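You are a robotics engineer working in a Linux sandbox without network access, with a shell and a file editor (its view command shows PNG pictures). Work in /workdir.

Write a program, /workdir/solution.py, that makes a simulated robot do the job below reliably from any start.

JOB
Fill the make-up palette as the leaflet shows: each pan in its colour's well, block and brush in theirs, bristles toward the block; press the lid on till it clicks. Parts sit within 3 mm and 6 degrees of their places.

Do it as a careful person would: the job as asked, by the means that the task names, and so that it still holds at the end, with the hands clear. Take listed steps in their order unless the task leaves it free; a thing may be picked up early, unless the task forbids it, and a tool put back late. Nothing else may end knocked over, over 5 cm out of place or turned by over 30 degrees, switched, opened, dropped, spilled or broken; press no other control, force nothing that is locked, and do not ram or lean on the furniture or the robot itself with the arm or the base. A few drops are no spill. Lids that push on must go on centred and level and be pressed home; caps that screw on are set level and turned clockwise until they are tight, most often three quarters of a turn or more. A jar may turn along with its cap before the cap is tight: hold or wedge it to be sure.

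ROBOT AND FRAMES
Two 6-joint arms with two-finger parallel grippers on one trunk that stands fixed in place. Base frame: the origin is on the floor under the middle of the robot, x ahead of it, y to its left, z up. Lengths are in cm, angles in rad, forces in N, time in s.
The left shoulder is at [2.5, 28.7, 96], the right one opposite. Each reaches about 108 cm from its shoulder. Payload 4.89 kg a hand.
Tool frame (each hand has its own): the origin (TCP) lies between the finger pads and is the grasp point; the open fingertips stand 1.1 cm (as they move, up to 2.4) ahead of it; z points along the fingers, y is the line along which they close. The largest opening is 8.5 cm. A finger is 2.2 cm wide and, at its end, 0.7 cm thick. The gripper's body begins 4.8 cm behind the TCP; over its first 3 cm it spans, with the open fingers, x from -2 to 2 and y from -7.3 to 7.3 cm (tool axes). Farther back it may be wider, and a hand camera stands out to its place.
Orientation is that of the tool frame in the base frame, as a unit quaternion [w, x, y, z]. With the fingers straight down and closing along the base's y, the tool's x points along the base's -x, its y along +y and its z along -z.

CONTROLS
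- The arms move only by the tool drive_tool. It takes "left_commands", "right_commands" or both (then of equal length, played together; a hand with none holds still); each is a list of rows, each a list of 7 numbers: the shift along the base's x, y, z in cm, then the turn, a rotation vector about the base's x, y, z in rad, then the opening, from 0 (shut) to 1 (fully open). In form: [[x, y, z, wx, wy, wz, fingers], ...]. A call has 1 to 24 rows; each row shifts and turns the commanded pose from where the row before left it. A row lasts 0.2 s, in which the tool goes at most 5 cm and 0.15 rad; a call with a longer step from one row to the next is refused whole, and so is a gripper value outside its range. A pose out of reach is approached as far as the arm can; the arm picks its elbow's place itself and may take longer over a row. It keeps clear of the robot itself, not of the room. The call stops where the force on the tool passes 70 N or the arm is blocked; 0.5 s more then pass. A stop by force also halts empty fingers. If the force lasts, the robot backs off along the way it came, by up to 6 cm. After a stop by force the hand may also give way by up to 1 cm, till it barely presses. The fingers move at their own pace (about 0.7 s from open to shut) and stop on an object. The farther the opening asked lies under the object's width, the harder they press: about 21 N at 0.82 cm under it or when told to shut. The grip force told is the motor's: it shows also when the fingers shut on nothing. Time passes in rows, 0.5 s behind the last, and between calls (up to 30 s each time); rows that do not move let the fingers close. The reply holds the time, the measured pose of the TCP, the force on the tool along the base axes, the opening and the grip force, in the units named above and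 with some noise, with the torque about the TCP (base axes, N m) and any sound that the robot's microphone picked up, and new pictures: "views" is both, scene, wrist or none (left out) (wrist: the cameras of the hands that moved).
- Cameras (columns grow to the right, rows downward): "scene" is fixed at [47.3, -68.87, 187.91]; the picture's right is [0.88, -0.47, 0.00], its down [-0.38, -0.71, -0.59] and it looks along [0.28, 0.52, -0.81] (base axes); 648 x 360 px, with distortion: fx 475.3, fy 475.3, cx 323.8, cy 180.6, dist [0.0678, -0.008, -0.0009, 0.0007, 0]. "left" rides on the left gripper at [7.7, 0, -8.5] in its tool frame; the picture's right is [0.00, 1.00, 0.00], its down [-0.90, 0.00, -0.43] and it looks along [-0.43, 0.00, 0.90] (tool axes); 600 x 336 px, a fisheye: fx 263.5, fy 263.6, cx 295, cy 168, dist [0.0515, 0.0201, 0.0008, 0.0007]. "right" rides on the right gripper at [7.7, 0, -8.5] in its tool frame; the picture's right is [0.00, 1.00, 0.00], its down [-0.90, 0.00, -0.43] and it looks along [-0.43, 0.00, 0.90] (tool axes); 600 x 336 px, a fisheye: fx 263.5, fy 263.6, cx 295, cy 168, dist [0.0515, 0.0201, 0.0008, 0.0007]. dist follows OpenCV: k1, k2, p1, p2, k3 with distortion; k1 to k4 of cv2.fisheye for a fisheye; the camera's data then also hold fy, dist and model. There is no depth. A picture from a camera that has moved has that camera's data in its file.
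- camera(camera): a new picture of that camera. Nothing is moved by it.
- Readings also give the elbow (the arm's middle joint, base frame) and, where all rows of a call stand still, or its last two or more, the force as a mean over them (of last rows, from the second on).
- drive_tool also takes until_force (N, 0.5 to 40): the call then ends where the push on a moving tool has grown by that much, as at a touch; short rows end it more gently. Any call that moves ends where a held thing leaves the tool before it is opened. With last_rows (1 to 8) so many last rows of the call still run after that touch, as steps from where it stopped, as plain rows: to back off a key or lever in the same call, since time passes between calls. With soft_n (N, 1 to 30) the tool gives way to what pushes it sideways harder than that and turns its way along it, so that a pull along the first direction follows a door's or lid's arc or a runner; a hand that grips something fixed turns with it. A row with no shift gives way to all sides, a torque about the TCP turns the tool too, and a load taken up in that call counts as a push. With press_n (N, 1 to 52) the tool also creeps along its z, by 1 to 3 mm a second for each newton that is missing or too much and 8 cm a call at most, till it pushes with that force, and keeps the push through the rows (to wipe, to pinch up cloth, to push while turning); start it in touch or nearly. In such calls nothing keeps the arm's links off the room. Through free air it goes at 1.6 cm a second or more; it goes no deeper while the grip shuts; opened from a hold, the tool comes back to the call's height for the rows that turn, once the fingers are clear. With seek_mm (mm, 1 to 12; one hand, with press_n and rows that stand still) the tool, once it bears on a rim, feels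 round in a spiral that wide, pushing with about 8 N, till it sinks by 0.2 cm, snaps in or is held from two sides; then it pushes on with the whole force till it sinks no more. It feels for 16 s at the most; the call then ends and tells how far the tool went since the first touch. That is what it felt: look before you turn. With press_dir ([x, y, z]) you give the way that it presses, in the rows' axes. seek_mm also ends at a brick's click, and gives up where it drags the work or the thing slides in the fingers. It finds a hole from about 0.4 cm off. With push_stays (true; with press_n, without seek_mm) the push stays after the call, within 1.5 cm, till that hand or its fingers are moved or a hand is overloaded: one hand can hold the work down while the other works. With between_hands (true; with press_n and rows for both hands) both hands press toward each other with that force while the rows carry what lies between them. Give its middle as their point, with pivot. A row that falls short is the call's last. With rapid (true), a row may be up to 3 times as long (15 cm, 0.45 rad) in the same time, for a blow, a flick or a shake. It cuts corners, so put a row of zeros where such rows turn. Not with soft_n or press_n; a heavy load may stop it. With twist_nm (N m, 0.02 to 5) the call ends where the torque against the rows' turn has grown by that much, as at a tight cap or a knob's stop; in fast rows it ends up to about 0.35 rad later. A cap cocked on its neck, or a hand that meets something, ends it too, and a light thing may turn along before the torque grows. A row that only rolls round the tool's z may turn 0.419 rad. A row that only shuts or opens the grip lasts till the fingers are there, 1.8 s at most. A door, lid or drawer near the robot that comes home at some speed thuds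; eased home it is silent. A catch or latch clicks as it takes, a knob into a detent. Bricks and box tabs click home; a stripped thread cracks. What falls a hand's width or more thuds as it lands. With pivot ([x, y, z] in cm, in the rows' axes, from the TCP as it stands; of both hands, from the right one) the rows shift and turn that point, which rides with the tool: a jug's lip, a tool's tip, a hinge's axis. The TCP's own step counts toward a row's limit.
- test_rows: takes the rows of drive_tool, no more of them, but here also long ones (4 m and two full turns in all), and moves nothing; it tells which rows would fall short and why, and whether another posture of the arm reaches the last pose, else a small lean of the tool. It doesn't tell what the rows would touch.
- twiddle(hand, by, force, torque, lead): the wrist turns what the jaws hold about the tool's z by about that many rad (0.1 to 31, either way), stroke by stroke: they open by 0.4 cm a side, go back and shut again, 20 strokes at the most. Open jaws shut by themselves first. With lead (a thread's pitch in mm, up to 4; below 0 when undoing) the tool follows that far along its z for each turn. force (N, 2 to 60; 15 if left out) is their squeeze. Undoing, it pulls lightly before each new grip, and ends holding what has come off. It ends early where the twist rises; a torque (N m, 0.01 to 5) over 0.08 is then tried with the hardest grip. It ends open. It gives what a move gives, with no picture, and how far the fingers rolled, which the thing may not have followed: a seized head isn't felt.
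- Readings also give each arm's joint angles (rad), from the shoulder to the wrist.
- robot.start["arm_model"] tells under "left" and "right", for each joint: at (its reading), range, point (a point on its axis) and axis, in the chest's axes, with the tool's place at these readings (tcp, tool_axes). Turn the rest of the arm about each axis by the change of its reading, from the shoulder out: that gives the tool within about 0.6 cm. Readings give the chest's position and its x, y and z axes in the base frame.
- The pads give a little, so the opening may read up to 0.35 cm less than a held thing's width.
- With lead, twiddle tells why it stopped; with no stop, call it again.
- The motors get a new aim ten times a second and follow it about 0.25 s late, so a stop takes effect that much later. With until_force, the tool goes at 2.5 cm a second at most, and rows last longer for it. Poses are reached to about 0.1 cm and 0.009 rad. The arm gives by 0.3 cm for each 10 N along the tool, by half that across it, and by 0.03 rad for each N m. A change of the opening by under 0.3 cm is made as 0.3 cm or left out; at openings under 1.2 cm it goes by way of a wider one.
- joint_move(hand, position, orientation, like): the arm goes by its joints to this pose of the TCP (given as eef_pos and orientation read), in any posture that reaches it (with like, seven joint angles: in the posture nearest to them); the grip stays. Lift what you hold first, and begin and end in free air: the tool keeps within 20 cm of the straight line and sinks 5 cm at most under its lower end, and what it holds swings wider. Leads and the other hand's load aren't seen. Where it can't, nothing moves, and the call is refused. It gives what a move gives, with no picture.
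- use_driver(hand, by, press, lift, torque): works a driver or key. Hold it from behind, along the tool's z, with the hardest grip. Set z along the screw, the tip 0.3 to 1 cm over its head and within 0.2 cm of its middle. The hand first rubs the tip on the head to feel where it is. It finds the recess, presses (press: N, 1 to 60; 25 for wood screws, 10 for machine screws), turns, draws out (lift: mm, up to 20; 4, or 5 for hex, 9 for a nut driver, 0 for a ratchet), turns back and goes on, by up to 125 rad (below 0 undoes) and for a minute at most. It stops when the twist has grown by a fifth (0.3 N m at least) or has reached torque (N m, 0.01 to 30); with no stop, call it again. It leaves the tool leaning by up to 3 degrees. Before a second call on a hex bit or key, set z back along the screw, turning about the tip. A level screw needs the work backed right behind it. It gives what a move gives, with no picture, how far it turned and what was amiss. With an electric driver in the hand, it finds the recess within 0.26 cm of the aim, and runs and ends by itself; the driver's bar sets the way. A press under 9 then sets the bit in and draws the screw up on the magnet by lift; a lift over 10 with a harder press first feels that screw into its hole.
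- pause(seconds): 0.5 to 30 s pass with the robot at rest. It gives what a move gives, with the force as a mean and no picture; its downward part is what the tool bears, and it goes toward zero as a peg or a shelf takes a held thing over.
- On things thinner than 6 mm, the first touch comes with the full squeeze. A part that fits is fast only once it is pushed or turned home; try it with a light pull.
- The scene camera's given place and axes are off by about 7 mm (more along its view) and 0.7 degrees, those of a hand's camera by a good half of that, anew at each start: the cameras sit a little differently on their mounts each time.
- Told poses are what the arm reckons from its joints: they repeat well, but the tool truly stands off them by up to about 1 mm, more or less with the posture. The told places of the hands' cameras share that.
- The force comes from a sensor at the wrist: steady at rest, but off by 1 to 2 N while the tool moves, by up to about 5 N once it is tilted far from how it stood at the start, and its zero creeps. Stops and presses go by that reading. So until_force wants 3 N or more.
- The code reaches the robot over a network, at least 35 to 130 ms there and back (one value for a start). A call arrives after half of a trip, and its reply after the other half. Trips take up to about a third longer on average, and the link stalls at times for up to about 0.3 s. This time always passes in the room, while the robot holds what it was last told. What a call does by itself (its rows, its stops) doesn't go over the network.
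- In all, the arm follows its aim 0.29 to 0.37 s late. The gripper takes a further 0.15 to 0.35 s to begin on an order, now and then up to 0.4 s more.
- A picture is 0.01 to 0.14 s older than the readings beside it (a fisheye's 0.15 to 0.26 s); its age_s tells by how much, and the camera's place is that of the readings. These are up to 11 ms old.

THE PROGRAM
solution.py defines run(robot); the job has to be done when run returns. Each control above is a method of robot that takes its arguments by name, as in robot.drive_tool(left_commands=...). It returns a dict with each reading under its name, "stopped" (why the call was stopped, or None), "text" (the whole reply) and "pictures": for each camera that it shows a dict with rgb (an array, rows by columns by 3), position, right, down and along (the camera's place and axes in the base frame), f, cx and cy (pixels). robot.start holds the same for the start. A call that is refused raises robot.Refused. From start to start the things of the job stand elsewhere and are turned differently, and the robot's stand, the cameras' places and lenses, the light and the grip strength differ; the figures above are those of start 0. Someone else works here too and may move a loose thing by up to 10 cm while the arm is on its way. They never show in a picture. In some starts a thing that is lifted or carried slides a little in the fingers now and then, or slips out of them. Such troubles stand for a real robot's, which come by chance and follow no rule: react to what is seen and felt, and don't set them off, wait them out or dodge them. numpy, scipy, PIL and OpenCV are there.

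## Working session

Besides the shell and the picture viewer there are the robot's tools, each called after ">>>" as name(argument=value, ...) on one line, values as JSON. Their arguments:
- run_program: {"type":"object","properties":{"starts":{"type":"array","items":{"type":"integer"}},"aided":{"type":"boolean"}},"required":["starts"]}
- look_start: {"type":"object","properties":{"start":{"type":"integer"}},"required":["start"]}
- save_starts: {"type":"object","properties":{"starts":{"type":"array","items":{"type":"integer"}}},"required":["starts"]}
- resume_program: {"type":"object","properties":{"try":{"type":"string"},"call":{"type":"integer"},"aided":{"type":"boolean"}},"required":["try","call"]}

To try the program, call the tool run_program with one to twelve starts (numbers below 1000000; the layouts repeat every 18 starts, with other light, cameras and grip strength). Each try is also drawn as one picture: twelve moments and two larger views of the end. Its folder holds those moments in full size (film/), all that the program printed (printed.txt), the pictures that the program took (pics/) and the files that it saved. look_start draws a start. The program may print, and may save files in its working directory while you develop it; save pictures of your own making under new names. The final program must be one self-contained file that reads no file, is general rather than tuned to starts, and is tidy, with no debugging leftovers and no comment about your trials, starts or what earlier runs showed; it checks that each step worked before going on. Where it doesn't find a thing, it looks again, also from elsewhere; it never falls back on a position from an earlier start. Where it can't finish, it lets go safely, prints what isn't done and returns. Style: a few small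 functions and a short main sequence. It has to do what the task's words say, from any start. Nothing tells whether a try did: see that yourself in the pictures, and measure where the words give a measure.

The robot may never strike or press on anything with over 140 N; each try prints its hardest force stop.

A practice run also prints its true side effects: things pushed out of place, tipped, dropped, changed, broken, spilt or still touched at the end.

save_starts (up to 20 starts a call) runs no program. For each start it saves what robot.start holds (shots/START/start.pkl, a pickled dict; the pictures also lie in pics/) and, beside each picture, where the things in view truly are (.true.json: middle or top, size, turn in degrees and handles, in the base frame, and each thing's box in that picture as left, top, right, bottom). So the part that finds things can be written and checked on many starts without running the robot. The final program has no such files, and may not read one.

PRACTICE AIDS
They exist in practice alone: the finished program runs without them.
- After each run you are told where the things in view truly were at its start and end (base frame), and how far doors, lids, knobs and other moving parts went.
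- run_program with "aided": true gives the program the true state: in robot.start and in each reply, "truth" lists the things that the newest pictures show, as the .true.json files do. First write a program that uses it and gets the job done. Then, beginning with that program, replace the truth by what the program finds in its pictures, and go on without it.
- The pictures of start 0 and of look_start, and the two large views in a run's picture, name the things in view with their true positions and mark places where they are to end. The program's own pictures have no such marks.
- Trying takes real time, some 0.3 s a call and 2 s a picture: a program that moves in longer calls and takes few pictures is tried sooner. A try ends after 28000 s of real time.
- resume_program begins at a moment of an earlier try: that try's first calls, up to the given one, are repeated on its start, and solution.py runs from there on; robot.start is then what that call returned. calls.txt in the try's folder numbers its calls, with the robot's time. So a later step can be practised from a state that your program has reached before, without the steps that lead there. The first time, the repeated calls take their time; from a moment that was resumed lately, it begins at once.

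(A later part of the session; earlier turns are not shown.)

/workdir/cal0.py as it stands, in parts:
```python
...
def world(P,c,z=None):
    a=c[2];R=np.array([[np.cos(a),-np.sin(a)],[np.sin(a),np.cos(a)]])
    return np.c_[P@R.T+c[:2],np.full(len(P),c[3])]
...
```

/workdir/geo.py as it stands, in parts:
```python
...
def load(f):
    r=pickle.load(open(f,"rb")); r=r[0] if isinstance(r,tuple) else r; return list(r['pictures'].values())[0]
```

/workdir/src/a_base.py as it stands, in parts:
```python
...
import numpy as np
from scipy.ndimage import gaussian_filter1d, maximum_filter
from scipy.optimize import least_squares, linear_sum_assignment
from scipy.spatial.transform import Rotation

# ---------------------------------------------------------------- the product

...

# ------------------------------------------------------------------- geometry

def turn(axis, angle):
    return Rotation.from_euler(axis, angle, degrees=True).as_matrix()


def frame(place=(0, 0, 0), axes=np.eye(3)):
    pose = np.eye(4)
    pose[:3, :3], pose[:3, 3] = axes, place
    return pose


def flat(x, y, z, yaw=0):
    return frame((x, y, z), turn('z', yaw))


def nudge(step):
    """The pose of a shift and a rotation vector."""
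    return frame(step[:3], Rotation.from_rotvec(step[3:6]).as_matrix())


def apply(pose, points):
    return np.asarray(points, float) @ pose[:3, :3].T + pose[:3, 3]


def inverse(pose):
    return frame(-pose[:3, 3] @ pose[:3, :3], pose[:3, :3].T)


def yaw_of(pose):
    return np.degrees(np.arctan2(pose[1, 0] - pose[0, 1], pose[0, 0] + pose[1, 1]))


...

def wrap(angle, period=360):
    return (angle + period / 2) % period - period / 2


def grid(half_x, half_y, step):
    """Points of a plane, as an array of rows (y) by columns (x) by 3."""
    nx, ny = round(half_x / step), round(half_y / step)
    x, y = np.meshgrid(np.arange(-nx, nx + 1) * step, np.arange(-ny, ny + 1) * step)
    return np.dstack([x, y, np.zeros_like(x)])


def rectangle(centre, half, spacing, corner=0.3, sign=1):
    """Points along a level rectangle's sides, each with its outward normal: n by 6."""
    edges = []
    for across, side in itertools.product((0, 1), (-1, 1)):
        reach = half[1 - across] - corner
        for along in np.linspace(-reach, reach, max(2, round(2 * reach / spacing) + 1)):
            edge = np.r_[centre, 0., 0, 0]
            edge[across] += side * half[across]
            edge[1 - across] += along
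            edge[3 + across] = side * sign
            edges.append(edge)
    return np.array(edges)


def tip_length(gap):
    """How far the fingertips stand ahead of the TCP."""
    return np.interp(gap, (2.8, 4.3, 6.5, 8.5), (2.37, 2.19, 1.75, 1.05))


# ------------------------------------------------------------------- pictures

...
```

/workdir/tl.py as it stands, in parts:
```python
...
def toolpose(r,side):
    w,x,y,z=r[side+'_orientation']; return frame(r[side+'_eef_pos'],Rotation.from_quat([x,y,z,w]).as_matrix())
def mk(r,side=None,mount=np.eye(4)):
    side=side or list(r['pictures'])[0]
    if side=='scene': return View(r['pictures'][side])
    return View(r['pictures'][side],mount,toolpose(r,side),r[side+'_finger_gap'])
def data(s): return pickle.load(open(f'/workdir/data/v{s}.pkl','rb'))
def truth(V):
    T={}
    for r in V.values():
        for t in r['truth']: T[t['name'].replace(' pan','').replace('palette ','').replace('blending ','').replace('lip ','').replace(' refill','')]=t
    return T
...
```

View /workdir/tmp/sheet.png

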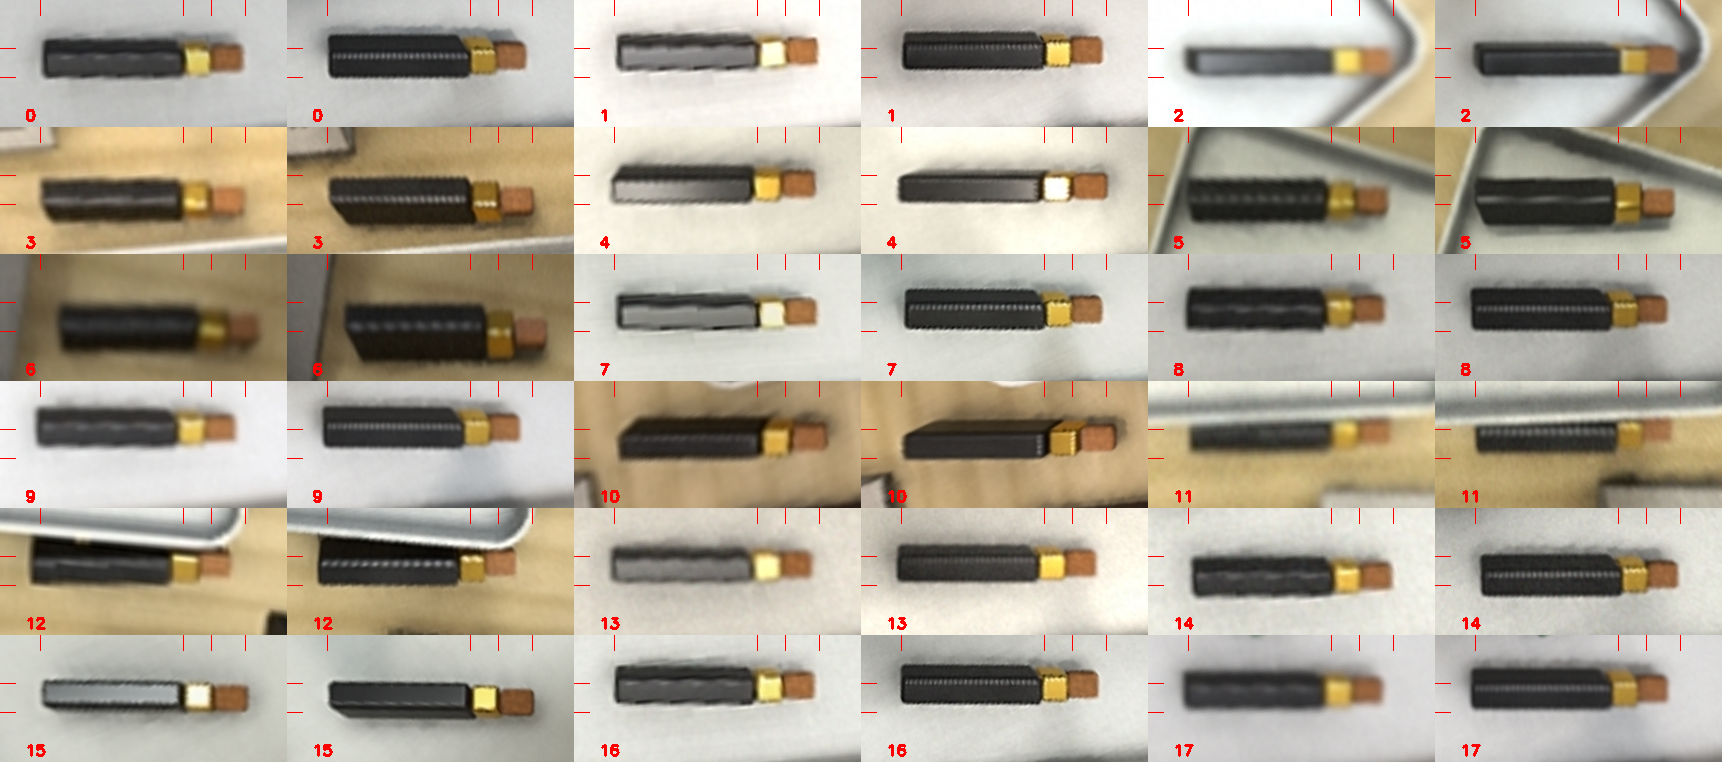

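```bash
cd /workdir && python3 - <<'E'
s=open('src/a_base.py').read()
i=s.index('# ---------------------------------------------------------------- the product'); j=s.index('# ------------------------------------------------------------------- geometry')
s=s[:i]+'''# ----------------------------------------------------------------- the things

LEAFLET_ROWS = (('black', 'brown', 'beige', 'white'),
                ('pink', 'red', 'orange', 'yellow'),
                ('purple', 'blue', 'teal', 'green'))
PANS = [name for row in LEAFLET_ROWS for name in row]
PARTS = PANS + ['brush', 'block']
TRAYS = ['left tray', 'right tray']
SIZE = {**dict.fromkeys(PANS, (2.8, 2.8, 1.3)), **dict.fromkeys(TRAYS, (16, 24, 1.27)),
        'block': (4, 4, 1.5), 'brush': (1, 5, 1.2), 'case': (24.4, 15.2, 1.2), 'lid': (24.4, 15.2, 2.4)}
PLATE_TOP, PLATE_HALF, WELL_FLOOR, WELL_PLAY = 1.2, (11.85, 7.27), 0.7, 0.07
SEAT = {name: (3.8 - 4.4 * i, 4.4 - 4.4 * j, WELL_FLOOR)
        for j, row in enumerate(LEAFLET_ROWS) for i, name in enumerate(row)}
SEAT.update(block=(8.6, 3.8, WELL_FLOOR), brush=(8.6, -3.43, PLATE_TOP), lid=(0, 0, 0.8))
BRISTLE_TIP = 4.7
HANDLE_HALF, HANDLE_TOP = (2.5, 0.5), 3.75
TRAY_FLOOR, TRAY_WALL = 0.4, 0.4
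LEAFLET_HALF_WIDTH, LEAFLET_LEAN = 21, 20
USUAL_TABLE = 74.0

# Red, green and blue as a share of the case's light plate.
COLOUR = {'black': (0.30, 0.31, 0.32), 'brown': (0.54, 0.39, 0.31), 'beige': (0.88, 0.76, 0.62),
          'white': (1.10, 1.14, 1.15), 'pink': (1.04, 0.74, 0.89), 'red': (0.86, 0.34, 0.37),
          'orange': (1.03, 0.63, 0.34), 'yellow': (0.96, 0.84, 0.30), 'purple': (0.64, 0.46, 0.88),
          'blue': (0.35, 0.50, 0.91), 'teal': (0.31, 0.69, 0.70), 'green': (0.43, 0.80, 0.46),
          'block': (1.05, 0.99, 0.86), 'bristles': (0.76, 0.55, 0.37), 'handle': (0.41, 0.34, 0.41)}


'''+s[j:]
i=s.index('# ------------------------------------------------------------------- pictures')
head,rest=s[:i],s[i:]
head=head.replace('''def rectangle(centre, half, spacing, corner=0.3, sign=1):''','''def outside(points, half, centre=(0, 0)):
    """How far points lie outside a rectangle, in plan; negative within."""
    over = np.abs(points[..., :2] - centre) - half[:2]
    return np.linalg.norm(np.maximum(over, 0), axis=-1) + np.minimum(over.max(-1), 0)


def rectangle(centre, half, spacing, corner=0.3, sign=1):''')
open('src/a_base.py','w').write(head.rstrip()+'\n')
E
cat > src/b_see.py <<'E'
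# ------------------------------------------------------------------- pictures

class View:
    """A picture with its camera. `mount` is the error of the camera's seat, `white` the plate's colour."""

    def __init__(self, picture, mount=np.eye(4), white=200, tool=None, gap=0):
        self.lens, self.mount, self.white, self.tool, self.gap = picture, mount, white, tool, gap
        self.rgb = picture['rgb'].astype(np.float32)
        self.told = frame(picture['position'], np.array([picture[k] for k in ('right', 'down', 'along')]).T)

    def eye(self):
        return (self.told @ self.mount)[:3, 3]

    def pixels(self, points):
        x, y, z = np.moveaxis(apply(inverse(self.told @ self.mount), points), -1, 0)
        lens, k = self.lens, self.lens['dist']
        if lens.get('model') == 'fisheye':
            radius = np.hypot(x, y) + 1e-9
            angle = np.minimum(np.arctan2(radius, z), 1.5)
            scale = angle * np.polyval([*k[::-1], 1], angle ** 2) / radius
            u, v = x * scale, y * scale
        else:
            x, y = x / z, y / z
            square = x * x + y * y
            scale = np.polyval([k[4], k[1], k[0], 1], np.minimum(square, 2))
            u = x * scale + 2 * k[2] * x * y + k[3] * (square + 2 * x * x)
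            v = y * scale + 2 * k[3] * x * y + k[2] * (square + 2 * y * y)
        return np.stack([lens['f'] * u + lens['cx'], lens['fy'] * v + lens['cy']], -1)

    def sample(self, pixels):
        where = pixels.astype(np.float32).reshape(len(pixels), -1, 2)
        colours = cv2.remap(self.rgb, where, None, cv2.INTER_CUBIC, borderMode=cv2.BORDER_REPLICATE)
        return ((np.maximum(colours, 0) + 8) / self.white).astype(np.float32).reshape(*pixels.shape[:-1], 3)

    def colours(self, points):
        return self.sample(self.pixels(points))

    def sees(self, points):
        """Which points lie in the picture and not behind the camera's own fingers."""
        pixels, size = self.pixels(points), np.array(self.rgb.shape[1::-1])
        seen = ((pixels > 3) & (pixels < size - 4)).all(-1) & (np.linalg.norm(pixels - size / 2, axis=-1) < 305)
        if self.tool is None:
            return seen
        eye = apply(inverse(self.tool), self.eye())
        ray = apply(inverse(self.tool), points) - eye
        for face in (1.2, -1.2):
            share = (face - eye[0]) / np.minimum(ray[..., 0], -1e-6)
            side = np.abs(eye[1] + share * ray[..., 1]) - self.gap / 2
            back = tip_length(self.gap) + 0.15 - eye[2] - share * ray[..., 2]
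            finger = (back > 0) & (side > -0.15) & (side < 1.1 + 0.35 * back)
            seen &= ~((share < 1) & (finger | (back > 3.7)))
        return seen


def likeness(colours, name, spread=0.13):
    """From 1 for a named colour in any usual light to 0 for another one."""
    red, green, blue = np.moveaxis(np.log(colours / COLOUR[name]), -1, 0)
    hue = ((red - green) ** 2 + (blue - green) ** 2) / spread ** 2
    return np.exp(-0.5 * (hue + ((red + green + blue) / 3 / 0.55) ** 2))


def warmth(colours):
    """About 0 on white things and 1 on the wooden table."""
    return np.log(colours[..., 0] / colours[..., 2]) / 0.4


# -------------------------------------------------------------- fitting edges
# Each of the first functions turns colour profiles, taken across an edge from
# within, into a signal that rises where the edge lies.

def darker(profiles):
    return -profiles.mean(-1)


def lighter(profiles):
    return np.minimum(profiles.mean(-1), 0.6)


def warmer(profiles):
    return 0.3 * np.clip(warmth(profiles), 0, 1)


def dark_line(profiles):
    shade = np.log(profiles.mean(-1))
    return 0.25 * np.cumsum(np.maximum(grey_closing(shade, (1, 29)) - shade, 0), axis=1)


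def leaving(colour):
    """The edge of a face of this colour, whatever lies beyond it."""
    def signal(profiles):
        change = np.log(profiles / colour)
        shade = change.mean(-1, keepdims=True)
        return 0.3 * np.tanh(np.linalg.norm(change - 0.4 * shade, axis=-1) / 0.45)
    return signal


def find_edges(view, pose, edges, signal, reach):
    """Look up to `reach` to either side of a model's edge points for the edge in the picture.

    Gives the model's points that were found, their pixels and the edge's normals there.
    """
    points, normals = apply(pose, edges[:, :3]), edges[:, 3:] @ pose[:3, :3].T
    at = view.pixels(points)
    along = view.pixels(points + 0.01 * np.cross(pose[:3, 2], normals)) - at
    along /= np.linalg.norm(along, axis=1, keepdims=True) + 1e-12
    across = along[:, ::-1] * (1, -1)
    scale = ((view.pixels(points + 0.01 * normals) - at) * across).sum(1) / 0.01
    across *= np.sign(scale)[:, None]
    limit = np.clip(reach * np.abs(scale), 2, 25)
    steps = np.arange(-limit.max() - 5, limit.max() + 5, 0.25)
    lines = at[:, None] + steps[:, None] * across[:, None]
    profiles = sum(view.sample(lines + k * along[:, None]) for k in (-1.5, 0, 1.5)) / 3
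    slope = 4 * gaussian_filter1d(signal(profiles), 2.0, axis=1, order=1)
    peaks = (slope == maximum_filter(slope, (1, 5))) & (np.abs(steps) <= limit[:, None])
    best, rows = np.where(peaks, slope, 0).argmax(1).clip(1, len(steps) - 2), np.arange(len(at))
    before, top, after = (slope[rows, best + k] for k in (-1, 0, 1))
    offset = steps[best] + 0.125 * (before - after) / np.minimum(before - 2 * top + after, -1e-6)
    good = peaks[rows, best] & (top > 0.012) & view.sees(points)
    return edges[good, :3], (at + offset[:, None] * across)[good], across[good]


def misfit(view, pose, found):
    """How far, in pixels, the found edges lie outside the model's."""
    points, pixels, normals = found
    return ((pixels - view.pixels(apply(pose, points))) * normals).sum(1)


LEVEL = np.array([1, 1, 0, 0, 0, 0.3])
SPACE = np.array([1, 1, 1, 0.3, 0.3, 0.3])


def fit(views, guess, model, reaches, doubt=LEVEL):
    """Move a model until its edges lie on the pictures'. Gives its pose and the share that fits.

    `model(view, pose)` lists edges with their signals. `doubt` is how far the guess may be off in
    its three shifts and three turns (rad). Blur makes all edges seem a little farther in or out;
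    that much is fitted along.
    """
    x = np.zeros(7)
    for reach in reaches:
        pose = guess @ nudge(x[:6] * doubt)
        wanted = [(view, edges, signal) for view in views for edges, signal in model(view, pose)]
        found = [(view, find_edges(view, pose, edges, signal, reach)) for view, edges, signal in wanted]

        def errors(x):
            return np.concatenate([misfit(view, guess @ nudge(x[:6] * doubt), hits) - x[6] for view, hits in found])

        x = least_squares(lambda x: np.r_[soften(errors(x), 0.4 + 3 * reach), x], x).x
    pose = guess @ nudge(x[:6] * doubt)
    visible = sum(max(view.sees(apply(pose, edges[:, :3])).sum(), 0.3 * len(edges)) for view, edges, _ in wanted)
    return pose, (np.abs(errors(x)) < 1.2).sum() / visible


def soften(errors, scale):
    """Residuals whose squares grow only slowly beyond `scale`, so that strays count little."""
    return np.sign(errors) * scale * np.sqrt(np.log1p((errors / scale) ** 2))


# --------------------------------------------------------------------- models

def silhouette(view, pose, half, bottom, top, spacing, corner):
    """A box's outline: the foot of the sides that face the camera and the top of the others."""
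    edges = rectangle((0, 0, top), half, spacing, corner)
    edges[((apply(inverse(pose), view.eye()) - edges[:, :3]) * edges[:, 3:]).sum(1) > 0, 2] = bottom
    return edges


def face_colour(view, pose, height):
    return np.median(view.colours(apply(pose, grid(0.7, 0.7, 0.1) + (0, 0, height))), axis=(0, 1))


def pan_model(view, pose):
    return [(rectangle((0, 0, 1.3), (1.35, 1.35), 0.2), leaving(face_colour(view, pose, 1.3)))]


def block_model(view, pose):
    return [(rectangle((0, 0, 1.42), (1.92, 1.92), 0.25, 0.5), leaving(face_colour(view, pose, 1.5)))]


def brush_model(view, pose):
    return [(silhouette(view, pose, (0.48, 2.48), 0.05, 1.15, 0.2, 0.2), lighter)]


def lid_model(view, pose):
    return [(rectangle((0, 0, 0.1), (12.15, 7.55), 0.4, 1.3), dark_line),
            (silhouette(view, pose, HANDLE_HALF, 2.45, HANDLE_TOP - 0.05, 0.15, 0.25), lighter)]


def tray_model(view, pose):
    return [(silhouette(view, pose, (8, 12), 0.3, 1.2, 0.5, 1.8), warmer)]


def case_model(filled=()):
    """The light plate's outline and its empty wells."""
    edges = [rectangle((0, 0, PLATE_TOP), PLATE_HALF, 0.6, corner=1.2)]
    for name in PANS + ['block']:
        if name not in filled:
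            half = (SIZE[name][0] + WELL_PLAY) / 2
            edges.append(rectangle((*SEAT[name][:2], PLATE_TOP), (half, half), 0.5, corner=0.4, sign=-1))
    return lambda view, pose: [(np.vstack(edges), darker)]


MODEL = {**dict.fromkeys(PANS, pan_model), **dict.fromkeys(TRAYS, tray_model),
         'block': block_model, 'brush': brush_model, 'lid': lid_model}


# ------------------------------------------------------------------ searching

def search(views, points, maps, patterns, yaws, skip=None):
    """Slide and turn patterns over a level plane as the views show it. Gives the best score and pose.

    `maps(colours)` gives one map for each of `patterns(local points)`; a pattern is a pair of masks,
    where its map should be high and where low. `skip` marks points that belong to other things.
    """
    step = points[0, 1, 0] - points[0, 0, 0]
    seen = [view.sees(points) & (True if skip is None else ~skip) for view in views]
    count = sum(seen)
    layers = sum(np.array(maps(view.colours(points))) * mask for view, mask in zip(views, seen)) / np.maximum(count, 1)
    known, best = (count > 0).astype(np.float32), (0, None)
    around = grid(23, 23, step)
    used = np.any(patterns(around), axis=(0, 1))
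    around = grid(*[np.linalg.norm(around[used], axis=-1).max()] * 2, step)

    def mean(layer, mask):
        kernel = (mask / mask.sum()).astype(np.float32)
        total, share = (cv2.filter2D(np.float32(image), -1, kernel, borderType=cv2.BORDER_CONSTANT) for image in (layer, known))
        return total / np.maximum(share, 1e-3), share

    for yaw in yaws:
        score = 1
        for layer, masks in zip(layers, patterns(around @ turn('z', yaw))):
            (high, share), (low, other) = (mean(layer, mask) for mask in masks)
            score = score * np.maximum(high - low, 0) * np.clip(np.minimum(share, other) / 0.8, 0, 1) ** 2
        if score.max() > best[0]:
            best = score.max(), flat(*points.reshape(-1, 3)[score.argmax()], yaw)
    return best


def plane(centre, half, height, step):
    return grid(*half, step) + (*centre[:2], height)


def lowered(found, depth):
    score, pose = found
    return score, None if pose is None else flat(0, 0, -depth) @ pose


def search_case(views, points, yaws, filled=()):
    """The plate is light and plain; its wells and its rim are dark or coloured."""
    def maps(colours):
        shade = colours.min(-1)
        return [np.clip(shade / cv2.blur(maximum_filter(shade, 15), (15, 15)), 0.4, 0.9) * 2]

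    def patterns(local):
        rim = outside(local, PLATE_HALF)
        wells = np.min([outside(local, np.array(SIZE[name]) / 2, SEAT[name][:2]) for name in PANS + ['block']], axis=0)
        plate = (rim < -0.15) & (wells > 0.15)
        return [(plate, wells < -0.1), (plate, (rim > 0) & (rim < 0.5))]

    return lowered(search(views, points, lambda colours: maps(colours) * 2, patterns, yaws), PLATE_TOP)


def search_tray(views, points, skip):
    def patterns(local):
        rim = outside(local, (8, 12))
        return [((rim > 0) & (rim < 1.5), (rim < 0) & (rim > -1.5))]

    return lowered(search(views, points, lambda colours: [np.clip(warmth(colours), 0, 1)], patterns,
                          range(-90, 90, 2), skip), 1.0)


def search_leaflet(views, points, skip):
    """The leaflet's foot is a long line with wood before it and beside its ends. Its x points back."""
    def patterns(local):
        paper = outside(local, (2, LEAFLET_HALF_WIDTH), (2, 0))
        near, end = local[..., 0] < 1.5, np.abs(local[..., 1]) > LEAFLET_HALF_WIDTH - 3
        wood, sheet = near & (paper > 0) & (paper < 1.2), near & (paper < 0)
        return [(wood, sheet), (wood & end, sheet & end)]

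    return search(views, points, lambda colours: [np.clip(warmth(colours), 0, 1)] * 2, patterns, range(-20, 21), skip)


def darkness(colours, width):
    """How much darker than their surroundings narrow things are; glints on them don't count."""
    shade = minimum_filter(np.log(colours.mean(-1)), 3)
    return np.clip(grey_closing(shade, width) - shade, 0, 0.8)


def search_brush(views, points, skip):
    def patterns(local):
        handle, tuft = outside(local, (0.45, 2.4)), outside(local, (0.35, 0.5), (0, BRISTLE_TIP - 0.6))
        return [(handle < 0, (handle > 0.6) & (handle < 1.4)), (tuft < 0, (tuft > 0.4) & (tuft < 1))]

    return lowered(search(views, points, lambda colours: [darkness(colours, 21), likeness(colours, 'bristles', 0.1)],
                          patterns, range(-180, 180, 5), skip), 1.0)


def search_lid(views, points, skip):
    """The clear lid is found by its purple handle."""
    def patterns(local):
        handle = outside(local, HANDLE_HALF)
        return [(handle < 0, (handle > 0.6) & (handle < 1.6))] * 2

    return lowered(search(views, points, lambda colours: [darkness(colours, 21), likeness(colours, 'handle')],
                          patterns, range(-90, 90, 4), skip), HANDLE_TOP - 0.3)


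def squareness(shade, size):
    """High in the middle of an upright square, `size` pixels wide, with four edges and a plain inside."""
    length, inner, sides = round(0.75 * size), (round(0.68 * size),) * 2, []
    for axis in (0, 1):
        mean = cv2.blur(shade, (1, length) if axis else (length, 1))
        slope = np.linalg.norm(np.roll(mean, 1, axis) - np.roll(mean, -1, axis), axis=-1)
        slope = maximum_filter(slope, (1, 3) if axis else (3, 1))
        sides += [np.roll(slope, side * round(size / 2), axis) for side in (-1, 1)]
    edge = 4 / sum(1 / (side + 1e-3) for side in sides)
    spread = np.sqrt(np.maximum(cv2.blur(shade ** 2, inner) - cv2.blur(shade, inner) ** 2, 0).sum(-1))
    return edge / (edge + 0.1 + 2 * spread)


def search_squares(view, points, names, skip):
    """For each of these pans, or for the block: the best square of its colour, as score and pose."""
    size = round(SIZE[names[0]][0] / (points[0, 1, 0] - points[0, 0, 0]))
    colours, shape = view.colours(points), points.shape[1::-1]
    shade, yaws, scores = np.log(colours + 0.06), np.arange(-45, 45, 6), []
    for yaw in yaws:
        spin = cv2.getRotationMatrix2D((shape[0] / 2, shape[1] / 2), float(yaw), 1)
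        score = squareness(cv2.warpAffine(shade, spin, shape, borderMode=cv2.BORDER_REPLICATE), size)
        scores.append(cv2.warpAffine(score, spin, shape, flags=cv2.WARP_INVERSE_MAP | cv2.INTER_LINEAR))
    whole = cv2.blur(np.float32(view.sees(points)), (size, size), borderType=cv2.BORDER_CONSTANT) > 0.97
    best, face, found = np.max(scores, axis=0) * whole * ~skip, cv2.blur(colours, (size // 2,) * 2), {}
    for name in names:
        score = best * np.sqrt(likeness(face, name))
        at = np.unravel_index(score.argmax(), score.shape)
        found[name] = lowered((score[at], flat(*points[at], yaws[np.argmax([s[at] for s in scores])])), SIZE[name][2])
    return found


def calibrate(views, case):
    """Fit a hand camera's mount to several of its pictures of the empty case, whose height is known."""
    model, found = case_model(), []
    for view in views:
        near = plane(case[:3, 3], (16, 16), case[2, 3] + PLATE_TOP, 0.25)
        pose, _ = fit([view], search_case([view], near, yaw_of(case) + np.arange(-3, 4))[1], model, (0.6, 0.4, 0.2), SPACE)
        found.append(find_edges(view, pose, *model(view, pose)[0], 0.15))

    def errors(x):
        for view in views:
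            view.mount = nudge(x[:6])
        pose = case @ flat(x[6], x[7], 0, x[8])
        misses = [misfit(view, pose, hits) - x[9] for view, hits in zip(views, found)]
        return np.concatenate(misses + [x * (1, 1, 1, 50, 50, 50, 0.01, 0.01, 0.01, 1)])

    x = least_squares(errors, least_squares(errors, np.zeros(10)).x, loss='cauchy', f_scale=0.6).x
    return nudge(x[:6]), case @ flat(x[6], x[7], 0, x[8]), np.mean(np.abs(errors(x)) < 1)


def plate_colour(views, case):
    points = apply(case, rectangle((0, 0, PLATE_TOP), (11.35, 6.7), 0.5))
    return np.median(np.vstack([(view.colours(points) * view.white)[view.sees(points)] for view in views]), axis=0)
E
sed -i 's/from scipy.ndimage import gaussian_filter1d, maximum_filter/from scipy.ndimage import gaussian_filter1d, grey_closing, maximum_filter, minimum_filter/; s/from scipy.optimize import least_squares, linear_sum_assignment/from scipy.optimize import least_squares/' src/a_base.py
python3 - <<'E'
s=open('/workdir/tl.py').read()
s=s.replace("def mk(r,side=None,mount=np.eye(4)):","def mk(r,side=None,mount=np.eye(4),white=200):").replace("mount,toolpose(r,side)","mount,white,toolpose(r,side)")
s+='''
def mkc(r,c):
    side=list(r['pictures'])[0]; return mk(r,side,c[side],c['w'+side])
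def tpose(T,n):
    t=T[n]; p=flat(*t['centre'][:2],t['foot_top_z'][0],t['yaw'])
    return p@flat(0,-1.1,0) if n=='brush' else p
'''
open('/workdir/tl.py','w').write(s)
E
cat > t1.py <<'E'
from tl import *
import time
out={}
for s in range(18):
    V=data(s); T=truth(V); t=time.time()
    sc,case=search_case([mk(V['start'],'scene')],plane((85,5),(30,45),75.2,.3),range(-180,180,3)); t=time.time()-t
    e0=(case[:2,3]-T['case']['centre'][:2]).round(1),wrap(yaw_of(case)-T['case']['yaw'])
    L=[mk(V[k]) for k in ('c0','c1','c2','sL1','lid')]
    m3,c3,q3=calibrate(L,case)
    R=[mk(V[k]) for k in ('sR0','sR1','brush')]
    m4,c4,q4=calibrate(R,c3)
    out[s]=dict(left=m3,right=m4,case=c3,wleft=plate_colour(L[:4],c3),wright=plate_colour(R,c4))
    print(s,f'{sc:.2f} {t:.1f}s',*e0,(c3[:2,3]-T['case']['centre'][:2]).round(2),f'{q3:.2f}','|',(c4-c3)[:2,3].round(2),f'{q4:.2f}',out[s]['wleft'].round(),out[s]['wright'].round())
pickle.dump(out,open('data/cal.pkl','wb'))
E
python3 t1.py
```

```text
Traceback (most recent call last):
  File "/workdir/t1.py", line 12, in <module>
    out[s]=dict(left=m3,right=m4,case=c3,wleft=plate_colour(L[:4],c3),wright=plate_colour(R,c4))
                                               ~~~~~~~~~~~~^^^^^^^^^^
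  File "built.py", line 474, in plate_colour
    points = apply(case, rectangle((0, 0, PLATE_TOP), (11.35, 6.7), 0.5))
  File "built.py", line 65, in apply
    return np.asarray(points, float) @ pose[:3, :3].T + pose[:3, 3]
           ~~~~~~~~~~~~~~~~~~~~~~~~~~^~~~~~~~~~~~~~~~
ValueError: matmul: Input operand 1 has a mismatch in its core dimension 0, with gufunc signature (n?,k),(k,m?)->(n?,m?) (size 3 is different from 6)
```

```bash
cd /workdir && sed -i 's/rectangle((0, 0, PLATE_TOP), (11.35, 6.7), 0.5))/rectangle((0, 0, PLATE_TOP), (11.35, 6.7), 0.5)[:, :3])/' src/b_see.py && python3 t1.py
cat > t7.py <<'E'
from tl import *
import time
C=pickle.load(open('data/cal.pkl','rb')); W={}
for s in range(18):
    V=data(s); T=truth(V); c=C[s]; case=c['case']; t=time.time()
    vs={k:mkc(V[k],c) for k in V if k!='start'}
    S=[vs[k] for k in ('sL0','sL1','sR0','sR1','c0','c1','lid')]
    w={'case':case}; txt=''
    def on(pts,*names): return np.any([outside(apply(inverse(w[n]),pts),np.array(SIZE[n])/2)<0.3 for n in names],0)
    pts=plane(case[:3,3]+[10,0,0],(10,40),74,.25)
    sc,w['leaflet']=search_leaflet(S,pts,on(pts,'case')); txt+=f"leaf {sc:.2f} {w['leaflet'][:2,3].round(1)} {yaw_of(w['leaflet']):.0f} | "
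    for n,dy in zip(TRAYS,(25,-25)):
        pts=plane(case[:3,3]+[-3,dy,0],(27,25),75,.25)
        sc,p=search_tray(S,pts,on(pts,'case'))
        w[n],q=fit(S[:2] if dy>0 else S[2:4],p,tray_model,(.7,.4,.2)); txt+=f"{sc:.2f} {q:.2f} {w[n][:2,3].round(2)} {yaw_of(w[n]):.1f} | "
    pts=plane(case[:3,3]+[-15,0,0],(18,25),77.45,.2)
    sc,p=search_lid(S[:4],pts,on(pts,'case')); w['lid'],q=fit([vs['lid']],p,lid_model,(.8,.4,.2,.1))
    txt+=f"lid {sc:.2f} {q:.2f} {(w['lid'][:2,3]-T['lid']['centre'][:2]).round(2)} {wrap(yaw_of(w['lid'])-T['lid']['yaw'],180):.1f} | "
    best=(0,None)
    for k in ('sR0','sR1'):
        pts=plane(case[:3,3]+[0,-25,0],(25,20),75.2,.15)
        best=max(best,search_brush([vs[k]],pts,on(pts,'case')),key=lambda b:b[0])
    sc,p=best; tp=tpose(T,'brush'); p[2,3]=tp[2,3]
    p2,q=fit([vs['brush']],p,brush_model,(.6,.3,.15))
    txt+=f"brush {sc:.2f} {q:.2f} {(inverse(tp)@p)[:2,3].round(1)} {(inverse(tp)@p2)[:2,3].round(2)} {wrap(yaw_of(p2)-yaw_of(tp)):.1f}"
    print(s,txt,f'{time.time()-t:.0f}s'); W[s]=w
pickle.dump(W,open('data/world.pkl','wb'))
E
python3 t7.py
```

```text
0 0.62 5.2s [-0.2 -0.9] 1.0 [-0.03  0.06] 0.99 | [0.13 0.01] 0.99 [199. 191. 188.] [206. 201. 198.]
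1 0.55 4.6s [-0.5 -0.4] -1.0 [ 0.07 -0.17] 0.94 | [-0.33  0.31] 1.00 [212. 196. 190.] [233. 221. 215.]
2 0.45 4.7s [ 0.9 -1.2] 1.0 [-0.11 -0.11] 0.98 | [0.19 0.29] 0.98 [263. 262. 262.] [232. 230. 228.]
3 0.52 5.5s [-0.6 -1.1] 0.0 [-0.01  0.06] 0.99 | [0.   0.04] 0.97 [220. 207. 195.] [255. 240. 226.]
4 0.49 4.8s [0.7 0.7] 1.0 [-0.1   0.06] 0.88 | [ -1.07 -13.03] 0.84 [242. 227. 212.] [241. 228. 211.]
5 0.55 4.1s [1.4 0.1] -1.0 [0.01 0.1 ] 0.93 | [0.2  0.09] 0.99 [205. 205. 198.] [203. 198. 180.]
6 0.44 5.0s [-1.5 -1.4] 1.0 [0.16 0.07] 0.90 | [12.7  36.46] 0.87 [219. 217. 212.] [nan nan nan]
7 0.51 4.8s [1.4 0. ] 0.0 [-0.04  0.08] 0.90 | [0.13 0.03] 0.99 [219. 219. 216.] [229. 224. 215.]
8 0.59 4.6s [-0.3 -0.2] 0.0 [0.01 0.07] 0.99 | [-0.1  -0.09] 0.84 [217. 212. 208.] [196. 189. 183.]
9 0.50 4.7s [-0.3 -0.4] 0.0 [-0.01 -0.27] 0.89 | [-0.15  0.21] 0.98 [216. 214. 206.] [221. 214. 212.]
10 0.40 4.7s [0.5 0.4] 1.0 [-0.13 -0.01] 0.86 | [0.08 0.18] 0.98 [219. 211. 204.] [218. 205. 198.]
11 0.67 4.7s [-0.2  0.2] -1.0 [-0.05 -0.13] 0.99 | [-0.28  0.16] 0.99 [219. 217. 210.] [251. 244. 229.]
12 0.59 5.0s [-1.2 -1.8] -1.0 [-0.19 -0.08] 0.98 | [ 0.2  -0.28] 0.99 [211. 203. 194.] [226. 220. 214.]
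13 0.56 4.5s [ 1.6 -0.9] 0.0 [0.02 0.21] 0.99 | [-0.08 -0.2 ] 0.99 [200. 195. 193.] [228. 214. 201.]
14 0.26 5.2s [-2.4 -2.7] 0.0 [-0.12  0.03] 0.99 | [0.41 0.02] 0.99 [263. 262. 252.] [223. 215. 207.]
15 0.30 4.7s [-1.1  1.4] 0.0 [-0.13 -0.04] 0.91 | [0.47 0.02] 0.99 [175. 170. 163.] [191. 187. 181.]
16 0.28 4.7s [-1.2 -0.3] 0.0 [ 0.01 -0.08] 0.97 | [-0.17  0.16] 1.00 [189. 170. 159.] [226. 220. 212.]
17 0.49 4.5s [1.5 1.1] -1.0 [-0.    0.02] 0.89 | [ 0.04 -0.13] 1.00 [208. 195. 190.] [205. 197. 196.]
0 leaf 0.56 [105.2   7. ] 0 | 0.65 0.95 [88.42 31.56] -89.9 | 0.73 1.00 [ 88.63 -17.45] -90.0 | lid 0.39 0.79 [-0.09  0.07] -0.1 | brush 0.54 1.00 [ 0. -0.] [0.04 0.03] 0.0 11s
1 leaf 0.39 [98.3  7.5] 0 | 0.76 1.00 [83.58 26.33] -90.1 | 0.73 0.99 [ 83.28 -22.42] -89.8 | lid 0.35 0.81 [ 0.02 -0.06] 0.2 | brush 0.48 0.95 [-0.6 -0. ] [-0.26  0.01] 0.1 11s
2 leaf 0.31 [99.4 12.3] 0 | 0.70 1.00 [83.52 36.33] -90.1 | 0.69 1.00 [ 83.65 -12.39] -90.0 | lid 0.28 0.87 [-0.1  -0.08] -0.6 | brush 0.44 1.00 [-0.1 -0. ] [-0.01  0.12] 0.2 10s
3 leaf 0.49 [100.1  12.1] 0 | 0.65 0.96 [83.58 36.49] -90.0 | 0.76 1.00 [ 83.56 -12.51] -90.0 | lid 0.37 0.95 [-0.03  0.06] -0.4 | brush 0.57 0.98 [0.4 0.1] [-0.    0.02] 0.3 10s
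4 leaf 0.25 [100.   23.4] 1 | 0.70 0.94 [83.51 46.54] -90.1 | 0.57 0.80 [ 82.12 -15.28] -0.7 | lid 0.33 0.53 [ -0.03 -13.39] 0.3 | brush 0.56 0.27 [-13.4  -0. ] [-13.26  -0.  ] 1.0 11s
5 leaf 0.47 [105.  11.] 1 | 0.71 0.98 [87.85 36.62] -90.4 | 0.77 1.00 [ 88.65 -12.37] -90.2 | lid 0.34 0.71 [-0.03  0.01] 0.5 | brush 0.47 0.96 [ 0.1 -0.1] [ 0.04 -0.08] -0.2 10s
numpy/_core/fromnumeric.py:3860: RuntimeWarning: Mean of empty slice.
  return _methods._mean(a, axis=axis, dtype=dtype,
numpy/_core/_methods.py:136: RuntimeWarning: invalid value encountered in divide
  ret = um.true_divide(
Traceback (most recent call last):
  File "/workdir/t7.py", line 11, in <module>
    sc,w['leaflet']=search_leaflet(S,pts,on(pts,'case')); txt+=f"leaf {sc:.2f} {w['leaflet'][:2,3].round(1)} {yaw_of(w['leaflet']):.0f} | "
                                                                                ~~~~~~~~~~~~^^^^^^
TypeError: 'NoneType' object is not subscriptable
```

```bash
cd /workdir && python3 - <<'E'
s=open('src/b_see.py').read()
i=s.index('def search(views'); j=s.index('def search_tray')
s=s[:i]+'''def plane(centre, half, height, step):
    return grid(*half, step) + (*centre[:2], height)


def spun(image, yaw, flags=0):
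    """A map of the table turned about its middle."""
    size = np.array(image.shape[1::-1])
    spin = cv2.getRotationMatrix2D(tuple((size - 1) / 2), float(yaw), 1)
    return cv2.warpAffine(image, spin, tuple(size), flags=cv2.INTER_LINEAR | flags, borderMode=cv2.BORDER_REPLICATE)


def search(views, points, skip, maps, patterns, yaws, height):
    """Slide and turn patterns over a level plane as the views show it. Gives the best score and pose.

    `maps(colours)` gives one map for each of `patterns(local points)`. A pattern is a pair of masks:
    where its map should be high and where low. `skip` marks points that belong to other things.
    `height` is that of the plane above the thing's underside.
    """
    step = points[0, 1, 0] - points[0, 0, 0]
    seen = [view.sees(points) & ~skip for view in views]
    layers = sum(np.array(maps(view.colours(points))) * mask for view, mask in zip(views, seen))
    layers, known = np.float32(layers / np.maximum(sum(seen), 1)), np.float32(sum(seen) > 0)
    around = grid(23, 23, step)
    radius = np.linalg.norm(around[np.any(patterns(around), axis=(0, 1))], axis=-1).max()
    kernels = [[np.float32(mask / mask.sum()) for mask in masks] for masks in patterns(grid(radius, radius, step))]

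    def mean(layer, kernel):
        total, share = (cv2.filter2D(image, -1, kernel, borderType=cv2.BORDER_CONSTANT) for image in (layer, known))
        return total / np.maximum(share, 1e-3), share

    best = -1, None
    for yaw in yaws:
        score = 1
        for layer, pair in zip(layers, kernels):
            (high, share), (low, other) = (mean(layer, spun(kernel, -yaw)) for kernel in pair)
            score = score * np.maximum(high - low, 0) * np.clip(np.minimum(share, other) / 0.8, 0, 1) ** 2
        if score.max() > best[0]:
            best = score.max(), flat(*points.reshape(-1, 3)[score.argmax()] - (0, 0, height), yaw)
    return best


def search_case(view, points, yaws):
    """The best match of the light plate with its dark wells and rim, as score and pose."""
    step = points[0, 1, 0] - points[0, 0, 0]
    shade, seen = view.colours(points).min(-1), view.sees(points)
    shade[~seen] = np.median(shade)
    shade -= cv2.GaussianBlur(shade, (0, 0), 3 / step)
    local = grid(14.5, 14.5, step)
    rim = outside(local, PLATE_HALF)
    wells = np.min([outside(local, np.array(SIZE[name]) / 2, SEAT[name][:2]) for name in PANS + ['block']], axis=0)
    plate, inside = cv2.GaussianBlur(np.float32((rim < 0) & (wells > 0)), (0, 0), 1), rim < 0.3
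    pattern, best = (plate - plate[inside].mean()) * inside, (-1, None)
    for yaw in yaws:
        match, energy = (cv2.filter2D(image, -1, spun(np.float32(kernel), -yaw), borderType=cv2.BORDER_CONSTANT)
                         for image, kernel in ((shade, pattern), (shade ** 2, inside)))
        score = match / np.sqrt((energy + 0.003 * inside.sum()) * (pattern ** 2).sum())
        if score.max() > best[0]:
            best = score.max(), flat(*points.reshape(-1, 3)[score.argmax()] - (0, 0, PLATE_TOP), yaw)
    return best


def wood(colours):
    return np.clip(warmth(colours), 0, 1)


def search_tray(views, points, skip):
    def patterns(local):
        rim = outside(local, (8, 12))
        return [((rim > 0) & (rim < 1.5), (rim < 0) & (rim > -1.5))]

    return search(views, points, skip, lambda colours: [wood(colours)], patterns, range(-90, 90, 3), 1.0)


def search_leaflet(views, points, skip):
    """The leaflet's foot is a long line with wood before it and beside its ends. Its x points back."""
    def patterns(local):
        paper = outside(local, (2, LEAFLET_HALF_WIDTH), (2, 0))
        near, end = local[..., 0] < 1.5, np.abs(local[..., 1]) > LEAFLET_HALF_WIDTH - 3
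        table, sheet = near & (paper > 0) & (paper < 1.2), near & (paper < 0)
        return [(table, sheet), (table & end, sheet & end)]

    return search(views, points, skip, lambda colours: [wood(colours)] * 2, patterns, range(-20, 21), 0)


def darkness(colours):
    """How much darker than their surroundings narrow things are; glints on them don't count."""
    shade = minimum_filter(np.log(colours.mean(-1)), 3)
    return np.clip(grey_closing(shade, 21) - shade, 0, 0.8)


def search_brush(views, points, skip):
    def patterns(local):
        handle, tuft = outside(local, (0.45, 2.4)), outside(local, (0.35, 0.5), (0, BRISTLE_TIP - 0.6))
        return [(handle < 0, (handle > 0.6) & (handle < 1.4)), (tuft < 0, (tuft > 0.4) & (tuft < 1))]

    return search(views, points, skip, lambda colours: [darkness(colours), likeness(colours, 'bristles', 0.1)],
                  patterns, range(-180, 180, 6), 1.0)


def search_lid(views, points, skip):
    """The clear lid is found by its purple handle."""
    def patterns(local):
        handle = outside(local, HANDLE_HALF)
        return [(handle < 0, (handle > 0.6) & (handle < 1.6))] * 2

    return search(views, points, skip, lambda colours: [darkness(colours), likeness(colours, 'handle')],
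                  patterns, range(-90, 90, 3), HANDLE_TOP - 0.3)


'''+s[s.index('def squareness'):]
i=s.index('def search_squares'); j=s.index('def plate_colour')
s=s[:i]+'''def search_squares(view, points, skip, names):
    """For each of these pans, or for the block: the best square of its colour, as score and pose."""
    size = round(SIZE[names[0]][0] / (points[0, 1, 0] - points[0, 0, 0]))
    colours, yaws = view.colours(points), np.arange(-45, 45, 6)
    shade = np.log(colours + 0.06)
    scores = np.array([spun(squareness(spun(shade, yaw), size), yaw, cv2.WARP_INVERSE_MAP) for yaw in yaws])
    whole = cv2.blur(np.float32(view.sees(points)), (size, size), borderType=cv2.BORDER_CONSTANT) > 0.97
    best, face, found = scores.max(0) * whole * ~skip, cv2.blur(colours, (size // 2,) * 2), {}
    for name in names:
        score = best * np.sqrt(likeness(face, name))
        row, column = np.unravel_index(score.argmax(), score.shape)
        pose = flat(*points[row, column] - (0, 0, SIZE[name][2]), yaws[scores[:, row, column].argmax()])
        found[name] = score[row, column], pose
    return found


def calibrate(views, case):
    """Fit a hand camera's mount to several of its pictures of the empty case, whose height is known.

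    Gives the mount, the case's pose and the number of pictures that agree.
    """
    model, found = case_model(), {}
    near = plane(case[:3, 3], (16, 16), case[2, 3] + PLATE_TOP, 0.25)
    for view in views:
        guess = search_case(view, near, yaw_of(case) + np.arange(-3, 4))[1]
        pose, share = fit([view], guess, model, (0.6, 0.4, 0.2), SPACE)
        if share > 0.7 and distance(pose, case) < 3:
            found[view] = find_edges(view, pose, *model(view, pose)[0], 0.15)

    def errors(x):
        for view in views:
            view.mount = nudge(x[:6])
        return [misfit(view, case @ flat(x[6], x[7], 0, x[8]), hits) - x[9] for view, hits in found.items()]

    def residuals(x):
        return np.concatenate(errors(x) + [x * (1, 1, 1, 50, 50, 50, 0.01, 0.01, 0.01, 1)])

    x = least_squares(residuals, least_squares(residuals, np.zeros(10)).x, loss='cauchy', f_scale=0.6).x
    agreeing = sum(np.median(np.abs(misses)) < 0.7 for misses in errors(x))
    return nudge(x[:6]), case @ flat(x[6], x[7], 0, x[8]), agreeing


'''+s[j:]
open('src/b_see.py','w').write(s)
s=open('src/a_base.py').read()
s=s.replace('def wrap(','''def distance(one, other):
    """Between two poses, in plan."""
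    return np.linalg.norm(one[:2, 3] - other[:2, 3])


def wrap(''')
open('src/a_base.py','w').write(s)
E
sed -i "s/search_case(\[mk(V\['start'\],'scene')\]/search_case(mk(V['start'],'scene')/" t1.py; python3 t1.py | cut -c1-90; python3 t7.py
```

```text
0 0.77 0.9s [-0.2 -0.9] 1.0 [-0.03  0.06] 5.00 | [-0.19  0.07] 2.00 [199. 191. 188.] [206.
1 0.76 0.9s [-0.5 -0.4] -1.0 [ 0.06 -0.15] 5.00 | [-0.33  0.3 ] 3.00 [211. 197. 190.] [233
2 0.77 1.1s [ 0.9 -1.2] 1.0 [-0.11 -0.11] 5.00 | [0.19 0.29] 3.00 [263. 262. 262.] [232. 2
3 0.73 0.9s [-0.6 -1.1] 0.0 [-0.01  0.07] 4.00 | [-0.19 -0.05] 2.00 [220. 207. 196.] [254.
4 0.71 0.8s [0.7 1. ] 1.0 [-0.09  0.05] 5.00 | [ 0.28 -0.03] 3.00 [242. 227. 212.] [246. 2
5 0.77 0.8s [1.4 0.1] -1.0 [-0.    0.12] 5.00 | [-0.3   0.46] 2.00 [206. 206. 198.] [202. 
6 0.78 0.9s [-1.5 -1.4] 1.0 [0.15 0.08] 4.00 | [-0.2 -0.1] 1.00 [219. 217. 212.] [202. 196
7 0.76 0.9s [1.4 0. ] 0.0 [-0.04  0.08] 4.00 | [-0.47  0.27] 2.00 [219. 219. 216.] [227. 2
8 0.80 0.8s [-0.3 -0.2] 0.0 [0.01 0.07] 5.00 | [-0.3  -0.09] 2.00 [217. 212. 208.] [196. 1
9 0.76 1.0s [ 0.  -0.1] 0.0 [-0.01 -0.26] 5.00 | [-0.15  0.21] 3.00 [216. 214. 206.] [221.
10 0.76 0.9s [0.5 0.4] 1.0 [-0.13  0.  ] 5.00 | [0.   0.48] 2.00 [220. 211. 204.] [218. 20
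11 0.78 0.8s [-0.2  0.2] -1.0 [-0.05 -0.13] 5.00 | [-0.28  0.16] 3.00 [219. 217. 210.] [25
12 0.75 0.7s [-1.2 -1.8] -1.0 [-0.19 -0.06] 4.00 | [ 0.21 -0.29] 3.00 [211. 203. 195.] [22
13 0.81 0.7s [ 1.6 -0.9] 0.0 [0.02 0.21] 5.00 | [ 0.12 -0.24] 2.00 [200. 195. 193.] [228. 
14 0.62 0.9s [-2.4 -2.7] 0.0 [-2.4 -2.7] 0.00 | [0. 0.] 0.00 [229. 200. 148.] [186. 165. 1
15 0.63 0.9s [-1.1  1.4] 0.0 [-0.13 -0.04] 4.00 | [0.16 0.14] 2.00 [175. 170. 163.] [191. 
16 0.70 1.0s [-1.2 -0.3] 0.0 [ 0.01 -0.08] 5.00 | [-0.62  0.24] 2.00 [189. 170. 159.] [226
17 0.74 1.2s [1.5 1.1] -1.0 [-0.    0.02] 4.00 | [-0.21  0.01] 2.00 [208. 195. 190.] [204.
0 leaf 0.52 [105.    7.2] 0 | 0.69 0.95 [88.42 31.56] -89.9 | 0.76 0.78 [ 88.69 -17.38] -89.8 | lid 0.38 0.78 [-0.09  0.07] -0.1 | brush 0.47 0.95 [0.  0.1] [0.12 0.1 ] 0.9 9s
1 leaf 0.42 [98.3  7.2] 1 | 0.80 1.00 [83.59 26.34] -90.1 | 0.77 0.99 [ 83.28 -22.42] -89.8 | lid 0.35 0.82 [ 0.03 -0.06] 0.1 | brush 0.50 0.95 [-0.3  0. ] [-0.26  0.01] 0.1 9s
2 leaf 0.31 [99.4 12.3] 0 | 0.74 1.00 [83.52 36.33] -90.1 | 0.73 1.00 [ 83.65 -12.39] -90.0 | lid 0.28 0.87 [-0.1  -0.08] -0.6 | brush 0.45 1.00 [-0.2  0.1] [-0.01  0.12] 0.2 9s
3 leaf 0.45 [100.1  12.1] 0 | 0.69 0.96 [83.59 36.5 ] -90.0 | 0.78 0.90 [ 83.73 -12.67] -89.8 | lid 0.36 0.90 [-0.02  0.06] -0.5 | brush 0.56 0.41 [0.5 0.1] [0.18 0.08] 13.7 10s
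4 leaf 0.45 [100.   23.6] 1 | 0.73 0.94 [83.5  46.53] -90.1 | 0.73 0.85 [83.82 -2.55] -0.0 | lid 0.36 0.95 [-0.12  0.02] 0.3 | brush 0.49 0.80 [-0.1 -0.3] [ 0.03 -0.32] -0.2 9s
5 leaf 0.43 [104.9  11.3] 1 | 0.72 0.98 [87.84 36.64] -90.4 | 0.77 0.47 [ 89.11 -11.95] -90.1 | lid 0.35 0.73 [-0.03  0.03] 0.5 | brush 0.49 0.89 [-0.4 -0.6] [-0.41 -0.8 ] 1.9 9s
6 leaf 0.43 [100.5   7.1] 0 | 0.74 1.00 [83.71 31.62] -90.1 | 0.67 0.93 [ 83.64 -17.64] -89.9 | lid 0.35 0.95 [0.24 0.14] -0.5 | brush 0.40 0.96 [0.4 0.2] [0.09 0.21] 0.1 9s
7 leaf 0.42 [99.4 16.4] 0 | 0.76 1.00 [83.5  41.52] -90.1 | 0.75 0.58 [82.35 -8.03] -87.8 | lid 0.29 0.97 [-0.1  -0.01] -0.6 | brush 0.55 0.95 [0.1 0.3] [-0.03  0.29] 1.2 9s
8 leaf 0.51 [105.2  11.8] 0 | 0.75 0.99 [88.6  36.45] -90.0 | 0.82 1.00 [ 88.35 -12.63] -90.0 | lid 0.34 0.97 [-0.03  0.04] -0.5 | brush 0.57 0.95 [-0.4 -0.2] [-0.22 -0.25] 0.0 9s
9 leaf 0.41 [104.5   6. ] -3 | 0.79 0.95 [88.61 31.2 ] -90.1 | 0.77 0.96 [ 88.25 -17.57] -90.3 | lid 0.35 0.91 [ 0.   -0.21] -0.5 | brush 0.53 1.00 [-0.4 -0.3] [-0.34 -0.17] -0.4 9s
10 leaf 0.42 [99.8 23.8] -2 | 0.74 0.97 [83.42 41.4 ] -90.0 | 0.78 0.86 [83.   -8.03] -86.1 | lid 0.36 0.70 [-0.34 -0.12] 0.4 | brush 0.57 0.96 [-0.1  0.3] [0.46 0.01] 1.1 9s
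11 leaf 0.45 [100.2  21.5] -4 | 0.74 1.00 [82.4  46.51] -89.8 | 0.74 0.96 [83.38 -2.58] -89.7 | lid 0.37 0.77 [-0.03 -0.1 ] -0.2 | brush 0.52 0.93 [-0.3 -0.1] [-0.21  0.  ] 1.4 9s
12 leaf 0.52 [100.1  11.6] 0 | 0.75 0.98 [83.43 36.4 ] -90.1 | 0.73 1.00 [ 83.57 -12.95] -90.0 | lid 0.35 0.71 [-0.11 -0.05] -0.5 | brush 0.59 0.52 [-0.7 -0.6] [-0.91 -0.33] -0.0 9s
13 leaf 0.53 [100.   9.] 0 | 0.76 1.00 [83.48 31.63] -90.0 | 0.75 1.00 [ 83.45 -17.64] -90.2 | lid 0.35 0.96 [-0.02  0.15] -0.3 | brush 0.45 0.95 [-0.1 -0.2] [-0.07 -0.23] -0.6 9s
14 leaf 0.02 [99.6  4.8] -19 | 0.08 0.35 [88.26 36.36] 89.7 | 0.07 0.07 [ 83.28 -12.12] -40.8 | lid 0.14 0.00 [  8.1 -27.6] -83.0 | brush 0.05 0.79 [-0.2 -0.5] [-0.2  -0.14] -0.2 8s
15 leaf 0.41 [100.3  21.9] 0 | 0.72 0.95 [83.56 46.41] -90.2 | 0.80 0.94 [83.47 -2.49] -90.3 | lid 0.35 0.87 [-0.04 -0.16] -0.1 | brush 0.57 0.93 [0.1 0.1] [0.1  0.07] -0.6 9s
16 leaf 0.40 [100.   16.9] 0 | 0.76 0.99 [83.65 41.31] -90.3 | 0.81 0.99 [83.15 -7.43] -89.8 | lid 0.28 0.84 [-0.01 -0.05] -0.0 | brush 0.58 0.98 [-0.5 -0. ] [-0.38 -0.06] 0.4 9s
17 leaf 0.37 [105.   13.5] 5 | 0.75 1.00 [87.42 36.38] 87.4 | 0.78 0.87 [ 88.62 -12.54] -89.8 | lid 0.34 0.99 [-0.07  0.04] -0.3 | brush 0.42 0.95 [-0.1 -0.1] [ 0.03 -0.04] 0.7 9s
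```

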